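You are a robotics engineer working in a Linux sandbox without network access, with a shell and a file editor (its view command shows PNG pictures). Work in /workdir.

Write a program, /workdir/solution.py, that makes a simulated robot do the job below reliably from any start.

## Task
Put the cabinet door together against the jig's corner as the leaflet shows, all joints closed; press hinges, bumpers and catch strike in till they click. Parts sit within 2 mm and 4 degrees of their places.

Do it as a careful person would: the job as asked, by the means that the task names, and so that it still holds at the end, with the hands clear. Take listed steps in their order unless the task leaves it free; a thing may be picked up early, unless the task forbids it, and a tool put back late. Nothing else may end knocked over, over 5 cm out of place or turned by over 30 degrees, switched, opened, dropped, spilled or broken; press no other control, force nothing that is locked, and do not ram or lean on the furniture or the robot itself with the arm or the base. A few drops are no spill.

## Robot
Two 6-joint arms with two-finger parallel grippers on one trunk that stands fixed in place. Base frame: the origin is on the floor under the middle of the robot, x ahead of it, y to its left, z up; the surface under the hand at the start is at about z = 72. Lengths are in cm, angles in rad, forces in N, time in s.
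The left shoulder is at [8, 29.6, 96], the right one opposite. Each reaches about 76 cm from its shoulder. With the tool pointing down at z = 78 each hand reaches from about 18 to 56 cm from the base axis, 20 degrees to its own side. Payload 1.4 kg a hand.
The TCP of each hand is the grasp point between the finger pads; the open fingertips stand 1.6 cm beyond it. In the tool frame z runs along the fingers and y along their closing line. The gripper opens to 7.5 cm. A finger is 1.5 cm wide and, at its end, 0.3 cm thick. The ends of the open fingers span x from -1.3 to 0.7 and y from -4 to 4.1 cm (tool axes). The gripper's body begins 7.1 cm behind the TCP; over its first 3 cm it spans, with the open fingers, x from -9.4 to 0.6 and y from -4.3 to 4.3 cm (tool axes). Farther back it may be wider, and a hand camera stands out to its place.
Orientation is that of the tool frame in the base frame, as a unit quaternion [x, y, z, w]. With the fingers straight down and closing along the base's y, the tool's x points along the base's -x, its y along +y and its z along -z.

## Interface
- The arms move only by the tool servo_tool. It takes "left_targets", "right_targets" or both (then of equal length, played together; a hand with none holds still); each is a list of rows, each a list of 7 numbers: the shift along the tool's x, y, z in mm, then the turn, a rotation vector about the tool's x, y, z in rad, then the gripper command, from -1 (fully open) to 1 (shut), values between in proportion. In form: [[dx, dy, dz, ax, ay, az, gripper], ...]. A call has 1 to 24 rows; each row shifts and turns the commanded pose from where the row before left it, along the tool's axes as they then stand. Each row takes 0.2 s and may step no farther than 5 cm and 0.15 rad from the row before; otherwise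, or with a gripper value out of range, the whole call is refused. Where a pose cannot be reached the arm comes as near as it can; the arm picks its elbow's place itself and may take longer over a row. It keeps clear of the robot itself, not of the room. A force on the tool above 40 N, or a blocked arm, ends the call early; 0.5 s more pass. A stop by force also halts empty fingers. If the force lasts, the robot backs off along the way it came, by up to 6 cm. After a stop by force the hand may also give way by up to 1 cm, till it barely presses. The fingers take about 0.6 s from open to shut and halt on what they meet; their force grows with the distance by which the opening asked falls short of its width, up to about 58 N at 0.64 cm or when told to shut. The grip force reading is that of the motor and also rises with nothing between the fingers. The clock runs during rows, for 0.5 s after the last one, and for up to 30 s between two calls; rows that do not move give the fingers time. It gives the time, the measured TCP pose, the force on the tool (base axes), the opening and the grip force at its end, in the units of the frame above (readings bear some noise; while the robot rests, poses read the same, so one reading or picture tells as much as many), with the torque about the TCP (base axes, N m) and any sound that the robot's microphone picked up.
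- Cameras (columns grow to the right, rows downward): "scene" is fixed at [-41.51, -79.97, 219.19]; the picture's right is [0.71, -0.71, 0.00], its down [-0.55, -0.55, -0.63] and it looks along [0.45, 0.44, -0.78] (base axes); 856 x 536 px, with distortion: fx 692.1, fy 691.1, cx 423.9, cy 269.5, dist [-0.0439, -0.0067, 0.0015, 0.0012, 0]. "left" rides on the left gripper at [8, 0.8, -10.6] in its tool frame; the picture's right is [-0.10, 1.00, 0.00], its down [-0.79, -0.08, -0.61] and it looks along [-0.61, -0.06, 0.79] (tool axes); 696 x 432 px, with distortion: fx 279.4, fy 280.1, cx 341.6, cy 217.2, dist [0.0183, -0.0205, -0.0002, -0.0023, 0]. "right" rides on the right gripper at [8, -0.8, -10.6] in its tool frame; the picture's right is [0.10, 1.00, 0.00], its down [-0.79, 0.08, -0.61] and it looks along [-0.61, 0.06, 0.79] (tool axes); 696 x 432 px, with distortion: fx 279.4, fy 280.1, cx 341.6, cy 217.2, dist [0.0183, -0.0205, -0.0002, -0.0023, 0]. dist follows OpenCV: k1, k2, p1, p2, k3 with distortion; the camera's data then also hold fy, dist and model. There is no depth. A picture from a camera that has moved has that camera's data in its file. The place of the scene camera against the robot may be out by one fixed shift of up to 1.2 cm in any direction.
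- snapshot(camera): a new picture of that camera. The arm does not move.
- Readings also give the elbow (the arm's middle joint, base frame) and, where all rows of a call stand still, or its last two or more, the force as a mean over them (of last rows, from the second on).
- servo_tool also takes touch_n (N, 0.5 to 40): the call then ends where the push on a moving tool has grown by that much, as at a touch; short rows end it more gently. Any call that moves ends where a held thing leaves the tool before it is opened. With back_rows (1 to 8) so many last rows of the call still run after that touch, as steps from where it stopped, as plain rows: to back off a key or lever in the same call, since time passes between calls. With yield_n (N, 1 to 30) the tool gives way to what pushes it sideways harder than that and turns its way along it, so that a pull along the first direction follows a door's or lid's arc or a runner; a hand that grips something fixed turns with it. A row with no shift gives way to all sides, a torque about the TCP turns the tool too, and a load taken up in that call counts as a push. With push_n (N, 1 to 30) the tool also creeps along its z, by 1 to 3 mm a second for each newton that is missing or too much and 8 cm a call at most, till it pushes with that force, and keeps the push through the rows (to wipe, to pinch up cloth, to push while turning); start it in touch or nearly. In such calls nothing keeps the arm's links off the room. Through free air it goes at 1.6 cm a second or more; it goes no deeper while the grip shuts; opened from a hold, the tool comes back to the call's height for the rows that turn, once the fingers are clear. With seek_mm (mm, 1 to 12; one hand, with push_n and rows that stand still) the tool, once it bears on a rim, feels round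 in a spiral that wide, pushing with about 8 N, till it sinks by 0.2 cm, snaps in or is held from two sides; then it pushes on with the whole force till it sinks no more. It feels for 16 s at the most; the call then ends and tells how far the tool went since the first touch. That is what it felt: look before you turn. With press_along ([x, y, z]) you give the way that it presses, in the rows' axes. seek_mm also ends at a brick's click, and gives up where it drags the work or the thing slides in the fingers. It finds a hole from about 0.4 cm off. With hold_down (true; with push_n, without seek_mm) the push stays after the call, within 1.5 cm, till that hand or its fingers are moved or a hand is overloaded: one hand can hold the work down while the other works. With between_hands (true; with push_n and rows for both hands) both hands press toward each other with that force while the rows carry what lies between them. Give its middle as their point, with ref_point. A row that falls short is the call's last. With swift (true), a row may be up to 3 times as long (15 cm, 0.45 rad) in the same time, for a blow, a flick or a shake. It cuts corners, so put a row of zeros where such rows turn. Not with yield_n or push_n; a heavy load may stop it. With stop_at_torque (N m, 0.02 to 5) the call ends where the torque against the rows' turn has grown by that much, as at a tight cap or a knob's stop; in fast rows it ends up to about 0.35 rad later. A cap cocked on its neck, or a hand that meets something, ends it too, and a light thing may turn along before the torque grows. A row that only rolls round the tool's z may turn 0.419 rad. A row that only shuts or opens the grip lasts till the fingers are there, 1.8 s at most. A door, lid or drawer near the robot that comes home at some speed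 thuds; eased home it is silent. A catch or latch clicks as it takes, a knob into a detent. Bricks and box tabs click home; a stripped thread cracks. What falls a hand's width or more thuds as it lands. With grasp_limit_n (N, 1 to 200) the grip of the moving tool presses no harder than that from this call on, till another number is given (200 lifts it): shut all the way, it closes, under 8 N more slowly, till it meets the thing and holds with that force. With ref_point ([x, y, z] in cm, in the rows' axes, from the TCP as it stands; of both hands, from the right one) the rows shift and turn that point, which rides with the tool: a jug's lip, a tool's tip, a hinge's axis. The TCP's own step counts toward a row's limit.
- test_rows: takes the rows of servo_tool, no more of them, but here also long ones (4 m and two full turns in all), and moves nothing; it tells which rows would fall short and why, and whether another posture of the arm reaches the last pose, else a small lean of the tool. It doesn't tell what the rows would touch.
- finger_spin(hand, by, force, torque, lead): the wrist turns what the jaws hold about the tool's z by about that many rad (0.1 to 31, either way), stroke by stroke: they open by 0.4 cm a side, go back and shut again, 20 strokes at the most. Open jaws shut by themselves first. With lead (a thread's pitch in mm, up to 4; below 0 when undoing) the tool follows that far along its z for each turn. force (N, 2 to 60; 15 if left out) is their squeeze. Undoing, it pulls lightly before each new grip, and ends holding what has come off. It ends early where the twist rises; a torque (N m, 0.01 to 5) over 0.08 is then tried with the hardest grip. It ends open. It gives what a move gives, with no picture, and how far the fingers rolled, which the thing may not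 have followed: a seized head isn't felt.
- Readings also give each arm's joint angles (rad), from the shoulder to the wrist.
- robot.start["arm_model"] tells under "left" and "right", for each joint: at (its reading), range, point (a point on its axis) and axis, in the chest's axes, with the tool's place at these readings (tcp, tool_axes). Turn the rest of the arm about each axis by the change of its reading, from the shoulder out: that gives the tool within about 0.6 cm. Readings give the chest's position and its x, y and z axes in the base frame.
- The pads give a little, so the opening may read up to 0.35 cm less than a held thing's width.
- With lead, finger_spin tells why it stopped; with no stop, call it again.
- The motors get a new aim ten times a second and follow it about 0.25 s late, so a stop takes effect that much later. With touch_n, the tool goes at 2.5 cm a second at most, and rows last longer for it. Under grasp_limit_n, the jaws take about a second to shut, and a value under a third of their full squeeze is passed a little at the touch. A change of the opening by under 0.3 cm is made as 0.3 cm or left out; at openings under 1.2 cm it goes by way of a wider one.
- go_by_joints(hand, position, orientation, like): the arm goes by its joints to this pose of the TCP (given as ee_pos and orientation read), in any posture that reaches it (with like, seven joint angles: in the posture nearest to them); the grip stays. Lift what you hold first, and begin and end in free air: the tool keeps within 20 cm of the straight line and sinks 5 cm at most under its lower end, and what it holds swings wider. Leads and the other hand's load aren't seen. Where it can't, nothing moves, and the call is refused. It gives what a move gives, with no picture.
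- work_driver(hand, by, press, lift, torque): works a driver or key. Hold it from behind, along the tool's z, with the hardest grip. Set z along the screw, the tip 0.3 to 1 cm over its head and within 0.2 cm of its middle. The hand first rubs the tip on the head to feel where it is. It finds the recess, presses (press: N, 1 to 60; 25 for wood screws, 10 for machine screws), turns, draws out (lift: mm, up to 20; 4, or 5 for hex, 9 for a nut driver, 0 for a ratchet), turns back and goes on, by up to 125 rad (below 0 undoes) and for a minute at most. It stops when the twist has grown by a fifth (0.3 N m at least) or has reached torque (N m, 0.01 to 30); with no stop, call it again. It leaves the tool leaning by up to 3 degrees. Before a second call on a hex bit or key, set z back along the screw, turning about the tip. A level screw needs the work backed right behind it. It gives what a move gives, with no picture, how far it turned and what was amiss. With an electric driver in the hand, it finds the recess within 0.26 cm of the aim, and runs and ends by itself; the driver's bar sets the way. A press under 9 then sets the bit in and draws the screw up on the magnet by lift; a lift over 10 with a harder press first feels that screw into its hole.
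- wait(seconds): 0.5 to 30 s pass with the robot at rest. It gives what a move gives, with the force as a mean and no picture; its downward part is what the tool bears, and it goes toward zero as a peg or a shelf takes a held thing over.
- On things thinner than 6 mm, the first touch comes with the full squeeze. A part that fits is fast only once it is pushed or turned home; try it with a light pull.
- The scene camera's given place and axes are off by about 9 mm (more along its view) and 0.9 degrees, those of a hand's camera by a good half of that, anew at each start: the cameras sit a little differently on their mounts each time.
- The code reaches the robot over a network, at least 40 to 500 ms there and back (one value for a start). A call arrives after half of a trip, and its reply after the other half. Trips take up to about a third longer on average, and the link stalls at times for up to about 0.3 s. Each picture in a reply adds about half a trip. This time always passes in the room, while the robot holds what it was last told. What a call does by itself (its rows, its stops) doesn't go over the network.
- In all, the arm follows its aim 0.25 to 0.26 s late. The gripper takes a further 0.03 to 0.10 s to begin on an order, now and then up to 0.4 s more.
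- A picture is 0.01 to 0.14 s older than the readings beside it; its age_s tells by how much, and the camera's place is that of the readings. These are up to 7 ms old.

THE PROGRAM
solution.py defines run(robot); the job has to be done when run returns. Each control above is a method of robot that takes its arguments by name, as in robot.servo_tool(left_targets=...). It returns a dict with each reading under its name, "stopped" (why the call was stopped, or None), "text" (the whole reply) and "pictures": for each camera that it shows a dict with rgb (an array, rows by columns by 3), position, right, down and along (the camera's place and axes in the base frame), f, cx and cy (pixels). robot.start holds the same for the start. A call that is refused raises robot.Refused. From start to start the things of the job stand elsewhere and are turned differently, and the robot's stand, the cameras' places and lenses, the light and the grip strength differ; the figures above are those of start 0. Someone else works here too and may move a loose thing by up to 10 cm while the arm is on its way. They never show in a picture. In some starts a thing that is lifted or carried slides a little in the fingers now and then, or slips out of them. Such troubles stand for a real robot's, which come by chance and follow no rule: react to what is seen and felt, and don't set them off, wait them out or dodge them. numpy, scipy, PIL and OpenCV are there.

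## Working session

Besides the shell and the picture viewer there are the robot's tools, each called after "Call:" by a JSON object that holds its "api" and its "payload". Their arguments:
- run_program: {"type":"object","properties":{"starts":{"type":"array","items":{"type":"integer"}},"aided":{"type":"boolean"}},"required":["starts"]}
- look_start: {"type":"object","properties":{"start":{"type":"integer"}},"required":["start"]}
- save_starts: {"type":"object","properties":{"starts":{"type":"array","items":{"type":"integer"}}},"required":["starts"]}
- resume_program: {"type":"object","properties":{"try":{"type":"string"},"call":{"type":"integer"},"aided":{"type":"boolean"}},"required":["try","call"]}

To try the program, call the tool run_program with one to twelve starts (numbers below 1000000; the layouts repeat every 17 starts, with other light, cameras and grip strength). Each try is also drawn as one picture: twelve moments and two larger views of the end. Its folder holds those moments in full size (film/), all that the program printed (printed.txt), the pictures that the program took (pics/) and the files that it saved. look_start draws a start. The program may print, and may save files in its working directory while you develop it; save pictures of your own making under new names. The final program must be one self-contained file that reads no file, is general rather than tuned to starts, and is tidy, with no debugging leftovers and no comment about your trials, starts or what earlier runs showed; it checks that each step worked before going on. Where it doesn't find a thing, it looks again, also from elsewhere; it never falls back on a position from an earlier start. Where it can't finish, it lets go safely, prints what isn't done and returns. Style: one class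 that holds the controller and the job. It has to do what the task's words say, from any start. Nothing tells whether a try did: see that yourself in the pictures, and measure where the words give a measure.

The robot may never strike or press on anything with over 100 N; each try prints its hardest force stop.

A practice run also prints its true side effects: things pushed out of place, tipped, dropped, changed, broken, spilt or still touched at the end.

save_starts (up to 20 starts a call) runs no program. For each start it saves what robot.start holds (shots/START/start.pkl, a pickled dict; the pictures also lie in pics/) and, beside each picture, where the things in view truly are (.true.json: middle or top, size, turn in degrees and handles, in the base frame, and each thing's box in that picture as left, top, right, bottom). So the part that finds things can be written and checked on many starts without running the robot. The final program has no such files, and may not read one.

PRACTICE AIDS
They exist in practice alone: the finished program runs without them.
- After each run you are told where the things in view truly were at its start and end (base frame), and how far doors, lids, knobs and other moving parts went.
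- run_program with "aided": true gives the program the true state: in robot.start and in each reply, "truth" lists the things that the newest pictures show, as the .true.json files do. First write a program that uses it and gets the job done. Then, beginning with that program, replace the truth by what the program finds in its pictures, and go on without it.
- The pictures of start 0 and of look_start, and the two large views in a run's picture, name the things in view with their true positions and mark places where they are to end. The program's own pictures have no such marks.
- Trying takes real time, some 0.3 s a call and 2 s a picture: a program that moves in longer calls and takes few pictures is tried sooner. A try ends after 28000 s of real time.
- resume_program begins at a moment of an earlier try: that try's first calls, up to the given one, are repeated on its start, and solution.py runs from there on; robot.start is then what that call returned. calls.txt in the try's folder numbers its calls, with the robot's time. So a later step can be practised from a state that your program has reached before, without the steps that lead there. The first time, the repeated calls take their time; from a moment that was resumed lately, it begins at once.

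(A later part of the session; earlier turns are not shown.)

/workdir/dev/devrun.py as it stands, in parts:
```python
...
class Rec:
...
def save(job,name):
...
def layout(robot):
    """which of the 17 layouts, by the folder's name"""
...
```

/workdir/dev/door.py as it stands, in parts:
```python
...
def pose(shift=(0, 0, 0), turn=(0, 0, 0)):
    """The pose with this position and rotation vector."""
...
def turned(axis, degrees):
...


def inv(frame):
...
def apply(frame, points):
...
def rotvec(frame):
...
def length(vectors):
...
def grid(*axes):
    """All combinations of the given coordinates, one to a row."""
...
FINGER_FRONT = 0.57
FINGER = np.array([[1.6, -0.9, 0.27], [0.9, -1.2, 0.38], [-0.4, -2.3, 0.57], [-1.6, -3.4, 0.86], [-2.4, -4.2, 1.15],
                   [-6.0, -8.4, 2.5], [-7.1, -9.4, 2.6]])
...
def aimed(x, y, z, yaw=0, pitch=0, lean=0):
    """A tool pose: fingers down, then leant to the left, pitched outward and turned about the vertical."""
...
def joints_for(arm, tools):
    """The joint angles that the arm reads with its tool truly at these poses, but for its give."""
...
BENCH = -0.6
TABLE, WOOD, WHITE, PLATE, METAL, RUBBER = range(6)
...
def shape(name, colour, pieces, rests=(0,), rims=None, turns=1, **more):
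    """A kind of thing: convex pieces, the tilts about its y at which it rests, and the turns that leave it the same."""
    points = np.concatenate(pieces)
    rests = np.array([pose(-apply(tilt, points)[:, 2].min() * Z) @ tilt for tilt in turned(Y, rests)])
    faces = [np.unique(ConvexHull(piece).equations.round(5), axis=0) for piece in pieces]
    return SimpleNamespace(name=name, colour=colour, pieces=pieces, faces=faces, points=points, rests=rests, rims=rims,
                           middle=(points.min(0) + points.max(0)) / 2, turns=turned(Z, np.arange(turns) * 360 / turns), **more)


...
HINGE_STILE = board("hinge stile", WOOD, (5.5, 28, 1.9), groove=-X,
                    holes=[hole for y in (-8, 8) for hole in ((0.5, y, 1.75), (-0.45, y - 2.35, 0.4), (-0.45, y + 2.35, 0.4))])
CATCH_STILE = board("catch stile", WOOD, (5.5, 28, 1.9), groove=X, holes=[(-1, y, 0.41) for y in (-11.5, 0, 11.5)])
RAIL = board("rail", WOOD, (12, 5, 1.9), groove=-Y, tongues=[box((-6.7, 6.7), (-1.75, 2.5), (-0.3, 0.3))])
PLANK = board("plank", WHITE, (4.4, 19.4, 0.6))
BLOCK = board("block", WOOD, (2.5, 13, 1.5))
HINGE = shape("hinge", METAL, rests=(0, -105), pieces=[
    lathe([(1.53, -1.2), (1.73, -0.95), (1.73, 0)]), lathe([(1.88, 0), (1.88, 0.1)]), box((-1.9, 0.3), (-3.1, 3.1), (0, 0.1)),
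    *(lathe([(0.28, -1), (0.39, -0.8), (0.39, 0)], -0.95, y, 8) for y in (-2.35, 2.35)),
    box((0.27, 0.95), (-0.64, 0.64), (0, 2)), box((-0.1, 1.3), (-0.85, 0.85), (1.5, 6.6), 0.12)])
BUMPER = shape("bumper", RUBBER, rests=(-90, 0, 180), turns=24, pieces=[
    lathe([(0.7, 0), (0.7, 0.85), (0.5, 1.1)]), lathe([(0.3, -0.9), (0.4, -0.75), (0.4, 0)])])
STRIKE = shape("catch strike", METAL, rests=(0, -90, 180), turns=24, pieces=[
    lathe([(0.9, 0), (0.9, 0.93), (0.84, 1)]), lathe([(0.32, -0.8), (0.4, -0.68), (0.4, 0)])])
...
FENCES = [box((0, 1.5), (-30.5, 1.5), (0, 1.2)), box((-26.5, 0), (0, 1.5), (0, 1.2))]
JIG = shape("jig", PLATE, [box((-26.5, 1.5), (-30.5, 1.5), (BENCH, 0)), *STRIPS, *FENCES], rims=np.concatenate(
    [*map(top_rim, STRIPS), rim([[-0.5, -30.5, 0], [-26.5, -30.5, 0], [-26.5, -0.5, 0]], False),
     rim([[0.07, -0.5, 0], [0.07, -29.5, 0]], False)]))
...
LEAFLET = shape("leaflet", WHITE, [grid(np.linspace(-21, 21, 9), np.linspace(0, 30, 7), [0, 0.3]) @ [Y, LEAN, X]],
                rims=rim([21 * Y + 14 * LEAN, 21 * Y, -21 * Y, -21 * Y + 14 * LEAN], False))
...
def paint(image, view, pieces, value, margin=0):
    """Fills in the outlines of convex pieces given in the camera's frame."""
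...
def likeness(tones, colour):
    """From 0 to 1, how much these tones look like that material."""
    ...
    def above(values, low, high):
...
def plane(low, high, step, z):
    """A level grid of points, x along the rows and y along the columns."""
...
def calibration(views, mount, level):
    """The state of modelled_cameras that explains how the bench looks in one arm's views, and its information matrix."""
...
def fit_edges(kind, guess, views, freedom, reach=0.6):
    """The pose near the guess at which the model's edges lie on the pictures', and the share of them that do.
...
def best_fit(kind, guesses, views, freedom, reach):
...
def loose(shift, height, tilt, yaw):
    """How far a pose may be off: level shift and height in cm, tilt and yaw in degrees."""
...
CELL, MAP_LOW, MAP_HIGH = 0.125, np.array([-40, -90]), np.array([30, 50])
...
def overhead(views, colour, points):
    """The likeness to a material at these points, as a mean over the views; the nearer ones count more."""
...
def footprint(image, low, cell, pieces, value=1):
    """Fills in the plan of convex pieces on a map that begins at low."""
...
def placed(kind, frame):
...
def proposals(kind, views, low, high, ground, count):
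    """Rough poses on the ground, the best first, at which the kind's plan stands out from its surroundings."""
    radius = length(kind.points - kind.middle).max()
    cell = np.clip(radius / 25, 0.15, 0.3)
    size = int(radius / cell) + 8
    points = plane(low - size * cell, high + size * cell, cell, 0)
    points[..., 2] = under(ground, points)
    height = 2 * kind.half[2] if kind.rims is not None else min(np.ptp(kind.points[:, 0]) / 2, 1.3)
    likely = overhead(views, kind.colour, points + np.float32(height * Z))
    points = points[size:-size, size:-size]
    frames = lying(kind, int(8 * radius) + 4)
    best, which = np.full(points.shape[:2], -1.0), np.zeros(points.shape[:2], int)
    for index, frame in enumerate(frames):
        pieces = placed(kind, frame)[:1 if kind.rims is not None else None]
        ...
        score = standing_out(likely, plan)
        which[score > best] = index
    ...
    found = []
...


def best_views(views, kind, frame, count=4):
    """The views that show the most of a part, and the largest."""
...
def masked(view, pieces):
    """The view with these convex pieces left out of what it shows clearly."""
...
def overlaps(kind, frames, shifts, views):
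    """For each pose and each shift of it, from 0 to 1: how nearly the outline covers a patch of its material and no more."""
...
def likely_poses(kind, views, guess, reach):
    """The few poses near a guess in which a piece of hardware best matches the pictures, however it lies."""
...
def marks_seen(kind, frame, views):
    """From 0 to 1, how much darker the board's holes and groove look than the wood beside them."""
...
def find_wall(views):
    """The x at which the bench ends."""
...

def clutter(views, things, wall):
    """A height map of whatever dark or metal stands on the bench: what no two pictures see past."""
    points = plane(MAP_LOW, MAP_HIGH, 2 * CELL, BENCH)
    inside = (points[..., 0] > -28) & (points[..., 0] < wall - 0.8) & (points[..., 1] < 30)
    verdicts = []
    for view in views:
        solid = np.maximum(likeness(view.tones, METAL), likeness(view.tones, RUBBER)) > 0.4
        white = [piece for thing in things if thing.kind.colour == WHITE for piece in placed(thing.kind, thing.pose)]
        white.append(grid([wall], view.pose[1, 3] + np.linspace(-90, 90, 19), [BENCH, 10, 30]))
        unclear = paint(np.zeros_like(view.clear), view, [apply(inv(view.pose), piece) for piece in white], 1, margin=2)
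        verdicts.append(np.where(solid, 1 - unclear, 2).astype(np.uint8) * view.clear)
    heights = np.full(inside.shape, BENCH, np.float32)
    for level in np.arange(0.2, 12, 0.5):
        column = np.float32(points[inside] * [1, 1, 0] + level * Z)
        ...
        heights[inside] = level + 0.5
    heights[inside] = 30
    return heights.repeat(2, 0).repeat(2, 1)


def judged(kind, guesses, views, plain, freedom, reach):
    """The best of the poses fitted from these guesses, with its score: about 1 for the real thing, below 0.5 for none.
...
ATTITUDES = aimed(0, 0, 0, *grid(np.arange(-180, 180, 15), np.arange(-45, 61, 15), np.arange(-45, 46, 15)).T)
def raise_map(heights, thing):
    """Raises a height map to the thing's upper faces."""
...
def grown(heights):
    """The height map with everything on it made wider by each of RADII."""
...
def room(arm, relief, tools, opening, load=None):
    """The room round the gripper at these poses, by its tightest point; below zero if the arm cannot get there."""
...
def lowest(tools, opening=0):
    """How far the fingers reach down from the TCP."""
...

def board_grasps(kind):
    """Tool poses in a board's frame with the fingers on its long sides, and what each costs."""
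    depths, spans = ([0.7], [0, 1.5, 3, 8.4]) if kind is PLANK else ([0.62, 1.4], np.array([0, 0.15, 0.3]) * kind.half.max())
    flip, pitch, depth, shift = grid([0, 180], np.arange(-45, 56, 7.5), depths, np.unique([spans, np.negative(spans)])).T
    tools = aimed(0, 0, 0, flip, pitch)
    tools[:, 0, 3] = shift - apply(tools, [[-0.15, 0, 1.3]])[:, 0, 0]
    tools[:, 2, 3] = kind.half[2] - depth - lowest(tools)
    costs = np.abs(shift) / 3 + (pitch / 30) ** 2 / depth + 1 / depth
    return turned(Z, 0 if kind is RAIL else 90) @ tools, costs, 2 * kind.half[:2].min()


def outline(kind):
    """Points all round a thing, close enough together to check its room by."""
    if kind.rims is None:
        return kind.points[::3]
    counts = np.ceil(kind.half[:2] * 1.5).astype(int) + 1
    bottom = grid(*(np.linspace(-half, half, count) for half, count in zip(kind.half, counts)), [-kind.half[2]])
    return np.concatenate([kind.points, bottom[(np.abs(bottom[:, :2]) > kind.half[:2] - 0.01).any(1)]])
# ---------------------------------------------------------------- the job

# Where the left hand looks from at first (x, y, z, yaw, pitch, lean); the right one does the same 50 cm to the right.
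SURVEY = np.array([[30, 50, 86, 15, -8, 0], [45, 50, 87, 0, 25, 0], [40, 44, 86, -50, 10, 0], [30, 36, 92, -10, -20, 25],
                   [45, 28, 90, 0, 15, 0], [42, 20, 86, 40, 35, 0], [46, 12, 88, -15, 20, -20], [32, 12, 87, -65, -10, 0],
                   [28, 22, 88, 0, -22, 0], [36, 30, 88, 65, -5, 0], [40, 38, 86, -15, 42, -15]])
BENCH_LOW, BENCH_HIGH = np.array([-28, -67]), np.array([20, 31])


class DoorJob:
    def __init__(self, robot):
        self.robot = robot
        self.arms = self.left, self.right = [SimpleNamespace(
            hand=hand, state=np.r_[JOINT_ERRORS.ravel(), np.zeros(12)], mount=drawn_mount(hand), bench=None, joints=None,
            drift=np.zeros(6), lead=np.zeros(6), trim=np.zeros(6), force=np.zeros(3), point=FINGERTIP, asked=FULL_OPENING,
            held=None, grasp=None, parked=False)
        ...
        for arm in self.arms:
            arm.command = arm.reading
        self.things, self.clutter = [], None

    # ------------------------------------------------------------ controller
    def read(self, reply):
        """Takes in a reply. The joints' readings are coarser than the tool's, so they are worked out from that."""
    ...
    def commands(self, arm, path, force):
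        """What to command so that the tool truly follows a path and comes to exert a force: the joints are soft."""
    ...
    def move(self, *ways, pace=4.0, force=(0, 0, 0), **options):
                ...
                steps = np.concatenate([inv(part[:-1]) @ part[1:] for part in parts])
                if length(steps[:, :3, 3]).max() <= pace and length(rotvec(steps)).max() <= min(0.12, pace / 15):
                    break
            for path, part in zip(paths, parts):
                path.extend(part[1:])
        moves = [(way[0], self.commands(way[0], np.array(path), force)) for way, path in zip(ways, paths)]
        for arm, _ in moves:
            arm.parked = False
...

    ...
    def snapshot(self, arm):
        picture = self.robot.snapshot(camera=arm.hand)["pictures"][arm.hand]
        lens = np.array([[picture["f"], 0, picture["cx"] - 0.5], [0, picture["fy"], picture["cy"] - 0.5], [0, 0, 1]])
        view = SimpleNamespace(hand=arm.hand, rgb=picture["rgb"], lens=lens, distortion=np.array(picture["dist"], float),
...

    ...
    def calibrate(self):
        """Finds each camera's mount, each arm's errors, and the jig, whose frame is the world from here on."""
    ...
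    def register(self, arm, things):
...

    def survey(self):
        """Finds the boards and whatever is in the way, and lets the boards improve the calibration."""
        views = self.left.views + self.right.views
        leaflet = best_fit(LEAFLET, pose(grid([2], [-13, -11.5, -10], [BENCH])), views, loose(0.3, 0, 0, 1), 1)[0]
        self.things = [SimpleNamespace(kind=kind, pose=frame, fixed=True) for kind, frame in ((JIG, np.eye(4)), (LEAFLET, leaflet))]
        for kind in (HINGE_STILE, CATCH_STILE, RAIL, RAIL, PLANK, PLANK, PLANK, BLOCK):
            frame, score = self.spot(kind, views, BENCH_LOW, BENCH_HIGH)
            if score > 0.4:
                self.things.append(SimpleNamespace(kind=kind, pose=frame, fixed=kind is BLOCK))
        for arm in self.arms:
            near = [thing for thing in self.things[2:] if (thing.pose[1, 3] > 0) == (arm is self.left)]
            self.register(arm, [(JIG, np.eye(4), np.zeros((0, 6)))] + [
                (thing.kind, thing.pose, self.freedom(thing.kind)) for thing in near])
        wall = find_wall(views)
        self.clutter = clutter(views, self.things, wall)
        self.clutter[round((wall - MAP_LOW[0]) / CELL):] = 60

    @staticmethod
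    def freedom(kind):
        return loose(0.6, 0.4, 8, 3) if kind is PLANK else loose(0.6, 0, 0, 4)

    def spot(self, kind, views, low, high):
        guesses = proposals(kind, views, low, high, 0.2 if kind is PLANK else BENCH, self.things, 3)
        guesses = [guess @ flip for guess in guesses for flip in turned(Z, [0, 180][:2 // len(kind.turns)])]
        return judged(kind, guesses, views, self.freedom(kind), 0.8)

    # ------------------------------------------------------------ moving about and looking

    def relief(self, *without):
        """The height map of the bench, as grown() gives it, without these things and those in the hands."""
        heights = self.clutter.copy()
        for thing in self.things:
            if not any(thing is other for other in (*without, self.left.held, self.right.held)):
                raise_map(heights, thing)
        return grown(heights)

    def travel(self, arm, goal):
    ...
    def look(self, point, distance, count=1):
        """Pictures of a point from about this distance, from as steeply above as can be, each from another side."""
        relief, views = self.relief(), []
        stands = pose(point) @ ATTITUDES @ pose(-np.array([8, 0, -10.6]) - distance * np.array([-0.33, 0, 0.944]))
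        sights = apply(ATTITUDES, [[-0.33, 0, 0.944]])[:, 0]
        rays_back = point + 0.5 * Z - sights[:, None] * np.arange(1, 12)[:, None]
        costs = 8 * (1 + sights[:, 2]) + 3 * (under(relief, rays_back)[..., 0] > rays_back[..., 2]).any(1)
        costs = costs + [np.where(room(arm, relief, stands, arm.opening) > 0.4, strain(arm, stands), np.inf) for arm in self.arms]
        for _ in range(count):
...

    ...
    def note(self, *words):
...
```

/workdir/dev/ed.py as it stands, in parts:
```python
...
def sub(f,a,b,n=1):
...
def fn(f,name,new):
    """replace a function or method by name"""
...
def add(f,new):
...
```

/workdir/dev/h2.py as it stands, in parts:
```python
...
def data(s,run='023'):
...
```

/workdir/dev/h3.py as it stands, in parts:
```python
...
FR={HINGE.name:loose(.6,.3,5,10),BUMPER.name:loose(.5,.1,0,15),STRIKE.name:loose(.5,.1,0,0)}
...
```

View /workdir/v/a.png

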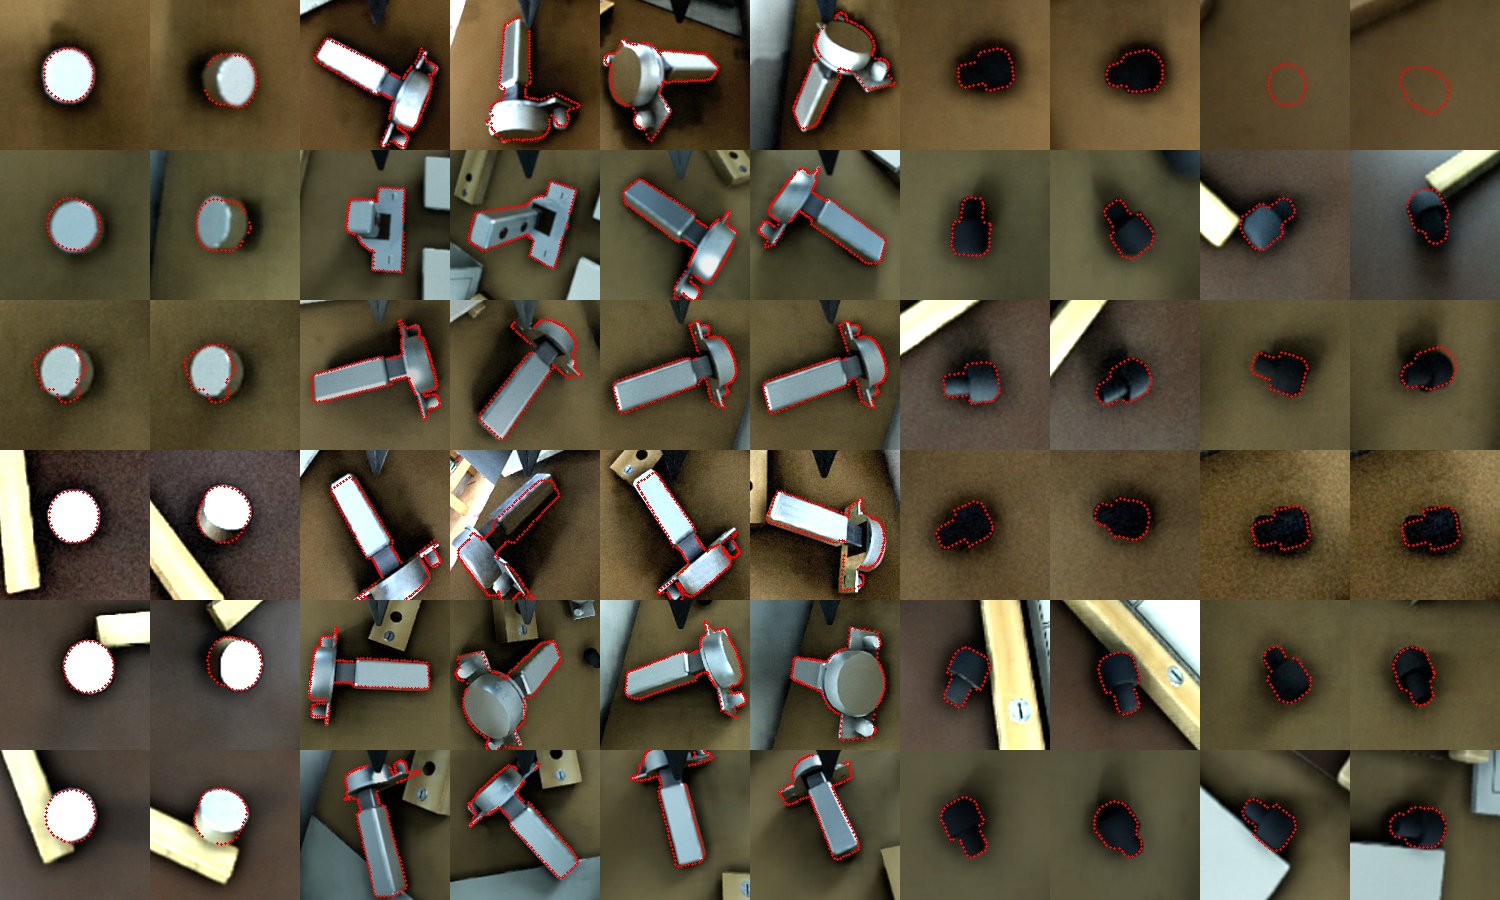

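```bash
cd /workdir/dev; cat > h6.py <<'E'
from h3 import *
for s in (17,18,20,25,28,29):
    j,sweep,close=data(s);wall=MAP_LOW[0]+CELL*np.argmax(j.clutter[:,5]>50)
    ground=np.full(j.clutter.shape,BENCH,np.float32);raise_map(ground,j.things[0])
    V=j.right.views+j.left.views+sweep
    white=[p for th in j.things if th.kind.colour==WHITE for p in placed(th.kind,th.pose)]+[grid([wall],[y0,y0+10],[BENCH,30]) for y0 in range(-100,40,10)]
    hw=[];print(s,[t.kind.name[:5] for t in j.things])
    for k,cnt in ((HINGE,2),(BUMPER,2),(STRIKE,1)):
        t0=time.time();PL=[masked(v,(white if k.colour==METAL else [])+hw) for v in V]
        P=proposals(k,PL,np.array([-28,-67]),np.array([20,31]),ground,6);t1=time.time();R=[]
        for p in P:
            G=likely_poses(k,PL,p,2.5 if k is HINGE else 1)
            f,sc=judged(k,G[:2],V,PL,FR[k.name],.5);mid=apply(f,[k.middle])[0]
            d,n=min((length(mid[:2]-c[:2]),n) for n,c,*_ in close);R.append((sc,f,'%.2f %s'%(sc,'%s %.1f'%(n[:6],d) if d<3 else '(%.0f,%.0f)'%tuple(mid[:2]))))
        print('  ',k.name,' | '.join(r[2] for r in R),'%.1f %.1f'%(t1-t0,time.time()-t1))
        for r in sorted(R,key=lambda r:-r[0])[:cnt]: hw+=placed(k,r[1])
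E
python h6.py
```

```text
17 ['jig', 'leafl', 'hinge', 'catch', 'rail', 'rail', 'plank', 'plank', 'plank', 'block']
   hinge 0.87 hinge 0.4 | 0.45 (8,9) | 0.35 (18,2) | 0.39 (8,-31) | 0.52 (-1,-64) | 0.73 hinge 0.5 1.2 7.5
   bumper 0.66 bumper 0.5 | 0.51 bumper 0.3 | 0.33 (-2,-63) | 0.28 (3,-20) | 0.19 (2,-25) | 0.05 (13,-46) 1.3 2.7
   catch strike 0.44 (5,9) | 1.01 catch  0.2 | 0.34 (20,-1) | 0.42 (5,-32) | 0.40 (20,-32) | 0.36 (18,9) 0.9 2.0
18 ['jig', 'leafl', 'hinge', 'catch', 'rail', 'rail', 'plank', 'plank', 'plank', 'block']
   hinge 0.91 hinge 0.2 | 0.87 hinge 0.3 | 0.38 (16,1) | 0.42 (18,-24) | 0.32 (9,-31) | 0.54 (-1,-64) 1.1 7.3
   bumper 1.01 bumper 0.4 | 0.44 bumper 0.1 | 0.43 (-2,-63) | 0.36 (-1,-63) | 0.15 (4,-19) | 0.17 (4,-67) 1.1 2.0
   catch strike 0.36 (19,-22) | 0.31 (5,-32) | 0.40 (19,-2) | 0.83 catch  0.1 | 0.43 (5,9) | 0.40 (19,9) 0.9 1.9
20 ['jig', 'leafl', 'hinge', 'catch', 'rail', 'rail', 'plank', 'plank', 'plank', 'block']
   hinge 0.80 hinge 0.3 | 0.52 (18,-12) | 0.41 (9,9) | 0.53 (-1,-64) | 0.71 hinge 0.2 | 0.25 (8,-32) 1.0 6.0
   bumper 0.92 bumper 0.3 | 0.61 bumper 0.1 | 0.51 (-2,-63) | 0.13 (3,-66) | 0.36 (-1,-63) | 0.04 (2,3) 1.1 1.9
   catch strike 0.83 catch  0.3 | 0.41 (19,-10) | 0.44 (5,9) | 0.39 (5,-32) | 0.34 (19,3) | 0.39 (19,9) 0.9 2.0
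25 ['jig', 'leafl', 'hinge', 'catch', 'rail', 'rail', 'plank', 'plank', 'plank', 'block']
   hinge 0.85 hinge 0.6 | 0.49 (17,5) | 0.50 (15,7) | 0.44 (17,-25) | 0.46 (7,-32) | 0.58 (-1,-64) 1.1 6.6
   bumper 0.45 bumper 0.5 | 0.44 bumper 0.4 | 0.14 hinge 2.9 | 0.08 (3,-23) | 0.07 (3,-20) | 0.15 (21,-33) 1.1 1.9
   catch strike 0.99 catch  0.4 | 0.44 (2,8) | 0.43 (8,8) | 0.36 (17,-20) | 0.39 (19,2) | 0.38 (2,2) 0.9 2.3
28 ['jig', 'leafl', 'hinge', 'catch', 'rail', 'rail', 'plank', 'plank', 'plank', 'block']
   hinge 0.39 (18,3) | 0.42 (15,-20) | 0.91 hinge 0.4 | 0.41 (12,9) | 0.36 (8,-29) | 0.75 hinge 0.5 1.1 6.4
   bumper 1.04 bumper 0.5 | 0.53 bumper 0.4 | 0.35 (-2,-63) | 0.23 (4,9) | 0.03 catch  0.5 | 0.07 (2,-23) 1.1 2.1
   catch strike 0.50 (7,9) | 0.99 catch  0.5 | 0.34 (17,-13) | 0.36 (20,-1) | 0.18 (-17,-56) | 0.33 (5,-32) 0.9 1.9
29 ['jig', 'leafl', 'hinge', 'catch', 'rail', 'rail', 'plank', 'plank', 'plank', 'block']
   hinge 0.36 (8,9) | 0.77 hinge 0.3 | 0.43 (16,6) | 0.33 (18,-27) | 0.55 (-1,-64) | 0.36 (9,-31) 1.6 7.4
   bumper 0.82 bumper 0.5 | 0.64 bumper 0.4 | 0.17 (4,9) | 0.16 (3,-19) | 0.14 (3,-20) | 0.04 (2,3) 1.0 2.0
   catch strike 0.45 (6,9) | 0.95 catch  0.4 | 0.39 (20,0) | 0.36 (18,-24) | 0.34 (5,-33) | 0.45 (15,-23) 1.0 1.9
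```

```bash
cd /workdir/dev; python - <<'E'
from ed import *
# ---- grasps
fn('40_plan.py','board_grasps','''
def board_grasps(kind):
    """Tool poses in a board's frame with the fingers on its long sides, what each costs, and the width between them."""
    depths, spans = ([0.7], [0, 1.5, 3, 8.4]) if kind is PLANK else ([0.62, 1.4], np.array([0, 0.15, 0.3]) * kind.half.max())
    flip, pitch, depth, shift = grid([0, 180], np.arange(-45, 56, 7.5), depths, np.unique([spans, np.negative(spans)])).T
    tools = aimed(0, 0, 0, flip, pitch)
    tools[:, 0, 3] = shift - apply(tools, [[-0.15, 0, 1.3]])[:, 0, 0]
    tools[:, 2, 3] = kind.half[2] - depth - lowest(tools)
    costs = np.abs(shift) / 3 + (pitch / 30) ** 2 / depth + 1 / depth
    return turned(Z, 0 if kind is RAIL else 90) @ tools, costs, 2 * kind.half[:2].min()


def hinge_grasps():
    """The same for the sides of a hinge's arm."""
    flip, pitch, height, depth = grid([0, 180], np.arange(-105, 106, 7.5), [3.2, 4.4, 5.4], [0.6, 1.1]).T
    tools = pose(0.6 * X + np.outer(height, Z)) @ aimed(0, 0, 0, flip, pitch) @ pose(np.outer(depth - 1.6, Z) + 0.2 * X)
    return tools, np.abs(height - 4.2) / 2 + 1 / depth, 1.7


def head_grasps(kind):
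    """The same for the round head of a bumper or the strike; the more of its side the pads cover, the better."""
    radius, height = kind.pieces[0][16, ::2]
    flip, pitch, depth, shift = grid([0, 180], np.arange(-142.5, 143, 7.5), [0.15, 0.3, 0.5], [-0.25, 0, 0.25]).T
    tools = pose(height / 2 * Z) @ aimed(0, 0, 0, flip, pitch) @ pose(np.outer(depth - 1.6, Z) + np.outer(shift + 0.16, X))
    x, _, z = np.moveaxis(apply(inv(tools), np.linspace(0, height, 9)[:, None] * Z), -1, 0)
    inside = np.min([1.6 - z, FINGER_FRONT - x, x - np.interp(z, FINGER[::-1, 0], FINGER[::-1, 1])], 0)
    cover = np.clip(0.5 + inside / 0.5, 0, 1).mean(1)
    return tools[cover > 0.55], 8 * (1 - cover[cover > 0.55]), 2 * radius


def grasps_of(kind):
    return board_grasps(kind) if kind.rims is not None else hinge_grasps() if kind is HINGE else head_grasps(kind)
''')
# ---- controller: joint-speed limit, rest rows, steady snapshots
sub('50_class.py','''                if length(steps[:, :3, 3]).max() <= pace and length(rotvec(steps)).max() <= min(0.12, pace / 15):
                    break
            for path, part in zip(paths, parts):
                path.extend(part[1:])
        moves = [(way[0], self.commands(way[0], np.array(path), force)) for way, path in zip(ways, paths)]
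''','''                swings = np.concatenate([np.diff(joints_for(way[0], part)[:, :4], axis=0) for way, part in zip(ways, parts)])
                turn = max(length(rotvec(steps)).max(), np.abs(swings).max())
                if length(steps[:, :3, 3]).max() <= pace and turn <= min(0.12, pace / 15) or count > 70:
                    break
            for path, part in zip(paths, parts):
                path.extend(part[1:])
        moves = [(way[0], self.commands(way[0], np.array(path), force)) for way, path in zip(ways, paths)]
        moves = [(arm, np.concatenate([path, path[[-1, -1]]])) for arm, path in moves]
''')
sub('50_class.py','''        picture = self.robot.snapshot(camera=arm.hand)["pictures"][arm.hand]
''','''        """A view from a hand's camera, taken again if the arm had not yet come to rest."""
        for _ in range(4):
            picture = self.robot.snapshot(camera=arm.hand)["pictures"][arm.hand]
            if length(picture["position"] - apply(arm.reading, arm.eye)) < 0.07:
                break
            self.note("restless", length(picture["position"] - apply(arm.reading, arm.eye)))
            self.read(self.robot.wait(seconds=0.5))
''')
sub('50_class.py','''            arm.command = arm.reading
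        self.things''','''            arm.command = arm.reading
            arm.eye = apply(inv(arm.reading), [robot.start["pictures"][arm.hand]["position"]])
        self.things''')
# ---- survey, finding
fn('60_handle.py','survey','''
    def survey(self):
        """Finds all parts and whatever is in the way, and lets the boards improve the calibration."""
        views = self.left.views + self.right.views
        leaflet = best_fit(LEAFLET, pose(grid([2], [-13, -11.5, -10], [BENCH])), views, loose(0.3, 0, 0, 1), 1)[0]
        self.things, self.wall = [thing_at(JIG, np.eye(4)), thing_at(LEAFLET, leaflet)], find_wall(views)
        self.clutter = np.full(np.round((MAP_HIGH - MAP_LOW) / CELL).astype(int), BENCH, np.float32)
        for kind in (*BOARDS, BLOCK):
            frame, score = self.spot(kind, views, BENCH_LOW, BENCH_HIGH, 3)[0]
            if score > 0.4:
                self.things.append(thing_at(kind, frame))
        for arm in self.arms:
            near = [thing for thing in self.things[2:] if (thing.pose[1, 3] > 0) == (arm is self.left)]
            self.register(arm, [(JIG, np.eye(4), np.zeros((0, 6)))] + [
                (thing.kind, thing.pose, freedom_of(thing.kind)) for thing in near])
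        self.clutter = clutter(views, self.things, self.wall)
        views += self.sweep()
        for kind in (*BOARDS, *HARDWARE):
            if len(self.all(kind)) < (*BOARDS, *HARDWARE).count(kind):
                self.things.append(self.find(kind, views, BENCH_LOW, BENCH_HIGH) or self.search(kind))
                self.unclutter(self.things[-1])
        self.clutter = np.maximum(self.clutter, woodwork(views, self.things))

    def all(self, kind):
        return [thing for thing in self.things if thing.kind is kind]

    def unclutter(self, thing):
        """Forgets the clutter round a thing, as it was the thing itself."""
        near = footprint(np.zeros(self.clutter.shape, np.uint8), MAP_LOW, CELL, [apply(thing.pose, thing.kind.points)])
        near = cv2.distanceTransform(1 - near, cv2.DIST_L2, 3) * CELL < (3 if thing.kind is HINGE else 2)
        self.clutter[near & (self.clutter < apply(thing.pose, thing.kind.points)[:, 2].max() + 2.2)] = BENCH

    def sweep(self, distance=27):
        """Pictures of the whole bench from above."""
        return [view for spot in SWEEP for view in self.look(spot + np.zeros(3), distance)]
''')
fn('60_handle.py','freedom','')
fn('60_handle.py','spot','''
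    def spot(self, kind, views, low, high, count):
        """Poses within these bounds at which the views seem to show a new thing of this kind, with their scores, the best first."""
        alike = [thing for thing in self.things if thing.kind.colour in LOOK_ALIKE[kind.colour]]
        pieces = [piece for thing in alike for piece in placed(thing.kind, thing.pose)]
        pieces += FENCES if kind.colour == WOOD else wall_pieces(self.wall) if kind.colour != RUBBER else []
        plain, fits = [masked(view, pieces) for view in views], []
        ground = self.heights(self.things[:2] if kind.rims is not None else [thing for thing in self.things if thing.kind.rims is not None])
        if kind is PLANK:
            ground = np.maximum(ground, 0.2)
        for guess in proposals(kind, plain, low, high, ground, count):
            if kind.rims is None:
                guesses = likely_poses(kind, plain, guess, 2.5 if kind is HINGE else 1)
            else:
                guesses = guess @ turned(Z, [0, 180][:2 // len(kind.turns)])
            fits.append(judged(kind, guesses, views, plain))
        return sorted(fits, key=lambda fit: -fit[1])

    def find(self, kind, views, low, high):
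        """A new thing of this kind within these bounds, or None. What the views leave in doubt gets a closer look."""
        for frame, score in self.spot(kind, views, low, high, 4):
            self.note("find", kind.name, round(score, 2), frame[:3, 3], frame[:3, 2])
            if 0.3 < score < 0.7:
                middle = apply(frame, [kind.middle])[0]
                frame, score = self.spot(kind, self.look(middle, viewing_distance(kind), 2), middle[:2] - 3, middle[:2] + 3, 1)[0]
                self.note(" close", round(score, 2), frame[:3, 3], frame[:3, 2])
            if score > 0.58:
                return thing_at(kind, frame)
        return None

    def search(self, kind):
        for distance in (32, 24):
            thing = self.find(kind, self.sweep(distance), BENCH_LOW, BENCH_HIGH)
            if thing:
                return thing
        raise RuntimeError(f"no {kind.name} is seen")

    def find_again(self, thing):
        """Looks for a thing round where it was last, then all over the bench."""
        middle = apply(thing.pose, [thing.kind.middle])[0] * [1, 1, 0] + Z
        views = self.look(middle, viewing_distance(thing.kind) + 2, 2)
        others = self.things = [other for other in self.things if other is not thing]
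        try:
            low, high = np.maximum(middle[:2] - 13, BENCH_LOW), np.minimum(middle[:2] + 13, BENCH_HIGH)
            thing.pose = (self.find(thing.kind, views, low, high) or self.search(thing.kind)).pose
        finally:
            self.things = [*others, thing]
''')
fn('60_handle.py','relief','''
    def heights(self, things):
        heights = np.full_like(self.clutter, BENCH)
        for thing in things:
            raise_map(heights, thing)
        return heights

    def relief(self, *without):
        """The height map of the bench, as grown() gives it, without these things and those in the hands."""
        without = [id(thing) for thing in (*without, self.left.held, self.right.held)]
        return grown(np.maximum(self.clutter, self.heights(thing for thing in self.things if id(thing) not in without)))
''')
sub('60_handle.py','room(arm, relief, stands, arm.opening) > 0.4','room(arm, relief, stands, arm.opening) > 0.7')
sub('60_handle.py','''        relief, views = self.relief(), []
        stands = pose(point) @ ATTITUDES @ pose(-np.array([8, 0, -10.6]) - distance * np.array([-0.33, 0, 0.944]))
        sights = apply(ATTITUDES, [[-0.33, 0, 0.944]])[:, 0]
''','''        relief, views = self.relief(), []
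        attitudes, distances = np.tile(ATTITUDES, (2, 1, 1)), np.repeat([distance, distance + 7], len(ATTITUDES))
        stands = pose(point) @ attitudes @ pose(-np.array([8, 0, -10.6]) - np.outer(distances, SIGHT))
        sights = apply(attitudes, [SIGHT])[:, 0]
''')
sub('60_handle.py','costs = 8 * (1 + sights[:, 2]) + 3 *','costs = 8 * (1 + sights[:, 2]) + distances / 3 + 3 *')
sub('60_handle.py','''        costs = costs + [np.where(room(arm, relief, stands, arm.opening) > 0.7''','''        costs = np.where(stands[:, 2, 3] > 6, costs, np.inf)
        costs = costs + [np.where(room(arm, relief, stands, arm.opening) > 0.45''')
sub('50_class.py','BENCH_LOW, BENCH_HIGH =','''SWEEP = np.array([[-15, 20, 0], [8, 20, 0], [-13, -14, 0], [8, -38, 0], [10, -54, 0], [-2, -56, 0], [-15, -54, 0]])
SIGHT = np.array([-0.33, 0, 0.944])  # in the tool's axes, the line of sight that passes just under the fingertips
BENCH_LOW, BENCH_HIGH =''')
add('15_parts.py','''BOARDS = HINGE_STILE, CATCH_STILE, RAIL, RAIL, PLANK, PLANK, PLANK
HARDWARE = HINGE, HINGE, BUMPER, BUMPER, STRIKE
LOOK_ALIKE = {WOOD: [WOOD], WHITE: [WHITE], METAL: [WHITE, METAL, RUBBER], RUBBER: [METAL, RUBBER]}


def thing_at(kind, frame):
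    return SimpleNamespace(kind=kind, pose=frame)
''')
sub('15_parts.py','return SimpleNamespace(name=name,','return Kind(name=name,') if 0 else None
fn('30_find.py','judged','''
def freedom_of(kind):
    """How a part's pose may differ from the way that it was taken to lie."""
    if kind.rims is None:
        return loose(0.6, 0.3, 5, 10) if kind is HINGE else loose(0.5, 0.1, 0, 15)
    return loose(0.6, 0.4, 8, 3) if kind is PLANK else loose(0.6, 0, 0, 4)


def viewing_distance(kind):
    return 18 + length(kind.points).max() / 2


def judged(kind, guesses, views, plain):
    """The best of the poses fitted from these guesses, with its score: about 1 for the real thing, below 0.5 for none.

    The plain views are the same ones without what looks like the part's material but is something else.
    """
    fits = []
    for guess in guesses:
        count, reach = (3, 0.5) if kind.rims is None else (6, 0.8)
        nearest = best_views(views, kind, guess, count)
        frame, share = fit_edges(kind, guess, nearest, freedom_of(kind), reach)
        if kind.rims is None:
            overlap = overlaps(kind, [frame], np.zeros((1, 3)), best_views(plain, kind, guess, count)).item()
            usual = kind is HINGE or abs(frame[2, 2] - kind.rests[0, 2, 2]) < 0.5
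            share = (1.45 if usual else 1.25) * share ** 0.3 * overlap ** 1.5
        elif len(kind.marks):
            share *= 0.55 + 0.55 * marks_seen(kind, frame, nearest)
        fits.append((frame, share))
    return max(fits, key=lambda fit: fit[1])
''')
sub('30_find.py','''    points = points[size:-size, size:-size]
''','''    likely[points[..., 2] > 3.5] = 0
    points = points[size:-size, size:-size]
''')
sub('30_find.py','''def clutter(views, things, wall):
    """A height map of whatever dark or metal stands on the bench: what no two pictures see past."""
''','''def wall_pieces(wall):
    return [grid([wall], [y, y + 10], [BENCH, 10, 30]) for y in range(-120, 70, 10)]


def woodwork(views, things):
    """A height map of the low wooden fixtures on the bench, such as the rack that the planks lie on."""
    wood = np.uint8(overhead(views, WOOD, plane(MAP_LOW, MAP_HIGH, CELL, 0.3)) > 0.6)
    known = footprint(np.zeros_like(wood), MAP_LOW, CELL, [piece for thing in things for piece in placed(thing.kind, thing.pose)])
    wood = cv2.morphologyEx(wood & 1 - cv2.dilate(known, np.ones((13, 13))), cv2.MORPH_OPEN, np.ones((6, 6)))
    heights = np.where(wood, 0.3, BENCH).astype(np.float32)
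    racked = [apply(thing.pose, 1.1 * PLANK.points) for thing in things if thing.kind is PLANK]
    return np.maximum(heights, footprint(np.full_like(heights, BENCH), MAP_LOW, CELL, racked, BENCH + 0.1))


def clutter(views, things, wall):
    """A height map of whatever dark or metal stands on the bench: what no two pictures see past."""
''')
sub('30_find.py','''    verdicts = []
    for view in views:
        solid = np.maximum(likeness(view.tones, METAL), likeness(view.tones, RUBBER)) > 0.4
        white = [piece for thing in things if thing.kind.colour == WHITE for piece in placed(thing.kind, thing.pose)]
        white.append(grid([wall], view.pose[1, 3] + np.linspace(-90, 90, 19), [BENCH, 10, 30]))
        unclear = paint(np.zeros_like(view.clear), view, [apply(inv(view.pose), piece) for piece in white], 1, margin=2)
        verdicts.append(np.where(solid, 1 - unclear, 2).astype(np.uint8) * view.clear)
''','''    white = [piece for thing in things if thing.kind.colour == WHITE for piece in placed(thing.kind, thing.pose)]
    verdicts = []
    for view in views:
        solid = np.maximum(likeness(view.tones, METAL), likeness(view.tones, RUBBER)) > 0.4
        verdicts.append(np.where(solid, masked(view, white + wall_pieces(wall)).clear, 2 * view.clear))
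''')
sub('30_find.py','''    heights[inside] = 30
''','''    heights[inside] = 30
    heights[points[..., 0] > wall] = 60
''')
E
cat >> devrun.py <<'E'
def things(j):
    for t in j.things[2:]: print('  ',t.kind.name,apply(t.pose,[t.kind.middle])[0],'z',t.pose[:3,2],'yaw %.0f'%np.degrees(np.arctan2(t.pose[1,1],t.pose[0,1])))
E
sh build.sh; cd ..; cat > solution.py <<'E'
import sys; sys.path.insert(0,'/workdir/dev')
from devrun import *
def run(robot):
    j=DoorJob(Rec(robot)); j.calibrate(); t0=time.time(); j.survey(); print('survey',time.time()-t0)
    j.read(j.robot.wait(seconds=.5));save(j,'cal')
    i,T=layout(robot)
    for t in j.things[2:]:
        if t.kind is BLOCK: continue
        m=apply(t.pose,[t.kind.middle])[0];n,c,y,tl=min(T,key=lambda r:length(r[1]-m));print(t.kind.name[:6],n[-6:],m-c,end='; ')
E
grep -n "count(kind)" dev/door.py; python -c "
import sys; sys.path.insert(0,'dev')
from door import *
for k in (HINGE,BUMPER,STRIKE): print(len(grasps_of(k)[0]),grasps_of(k)[2])
try: print((*BOARDS,*HARDWARE).count(RAIL))
except Exception as e: print(e)"
```

```text
1239:            if len(self.all(kind)) < (*BOARDS, *HARDWARE).count(kind):
348 1.7
702 1.4
702 1.8
2
```

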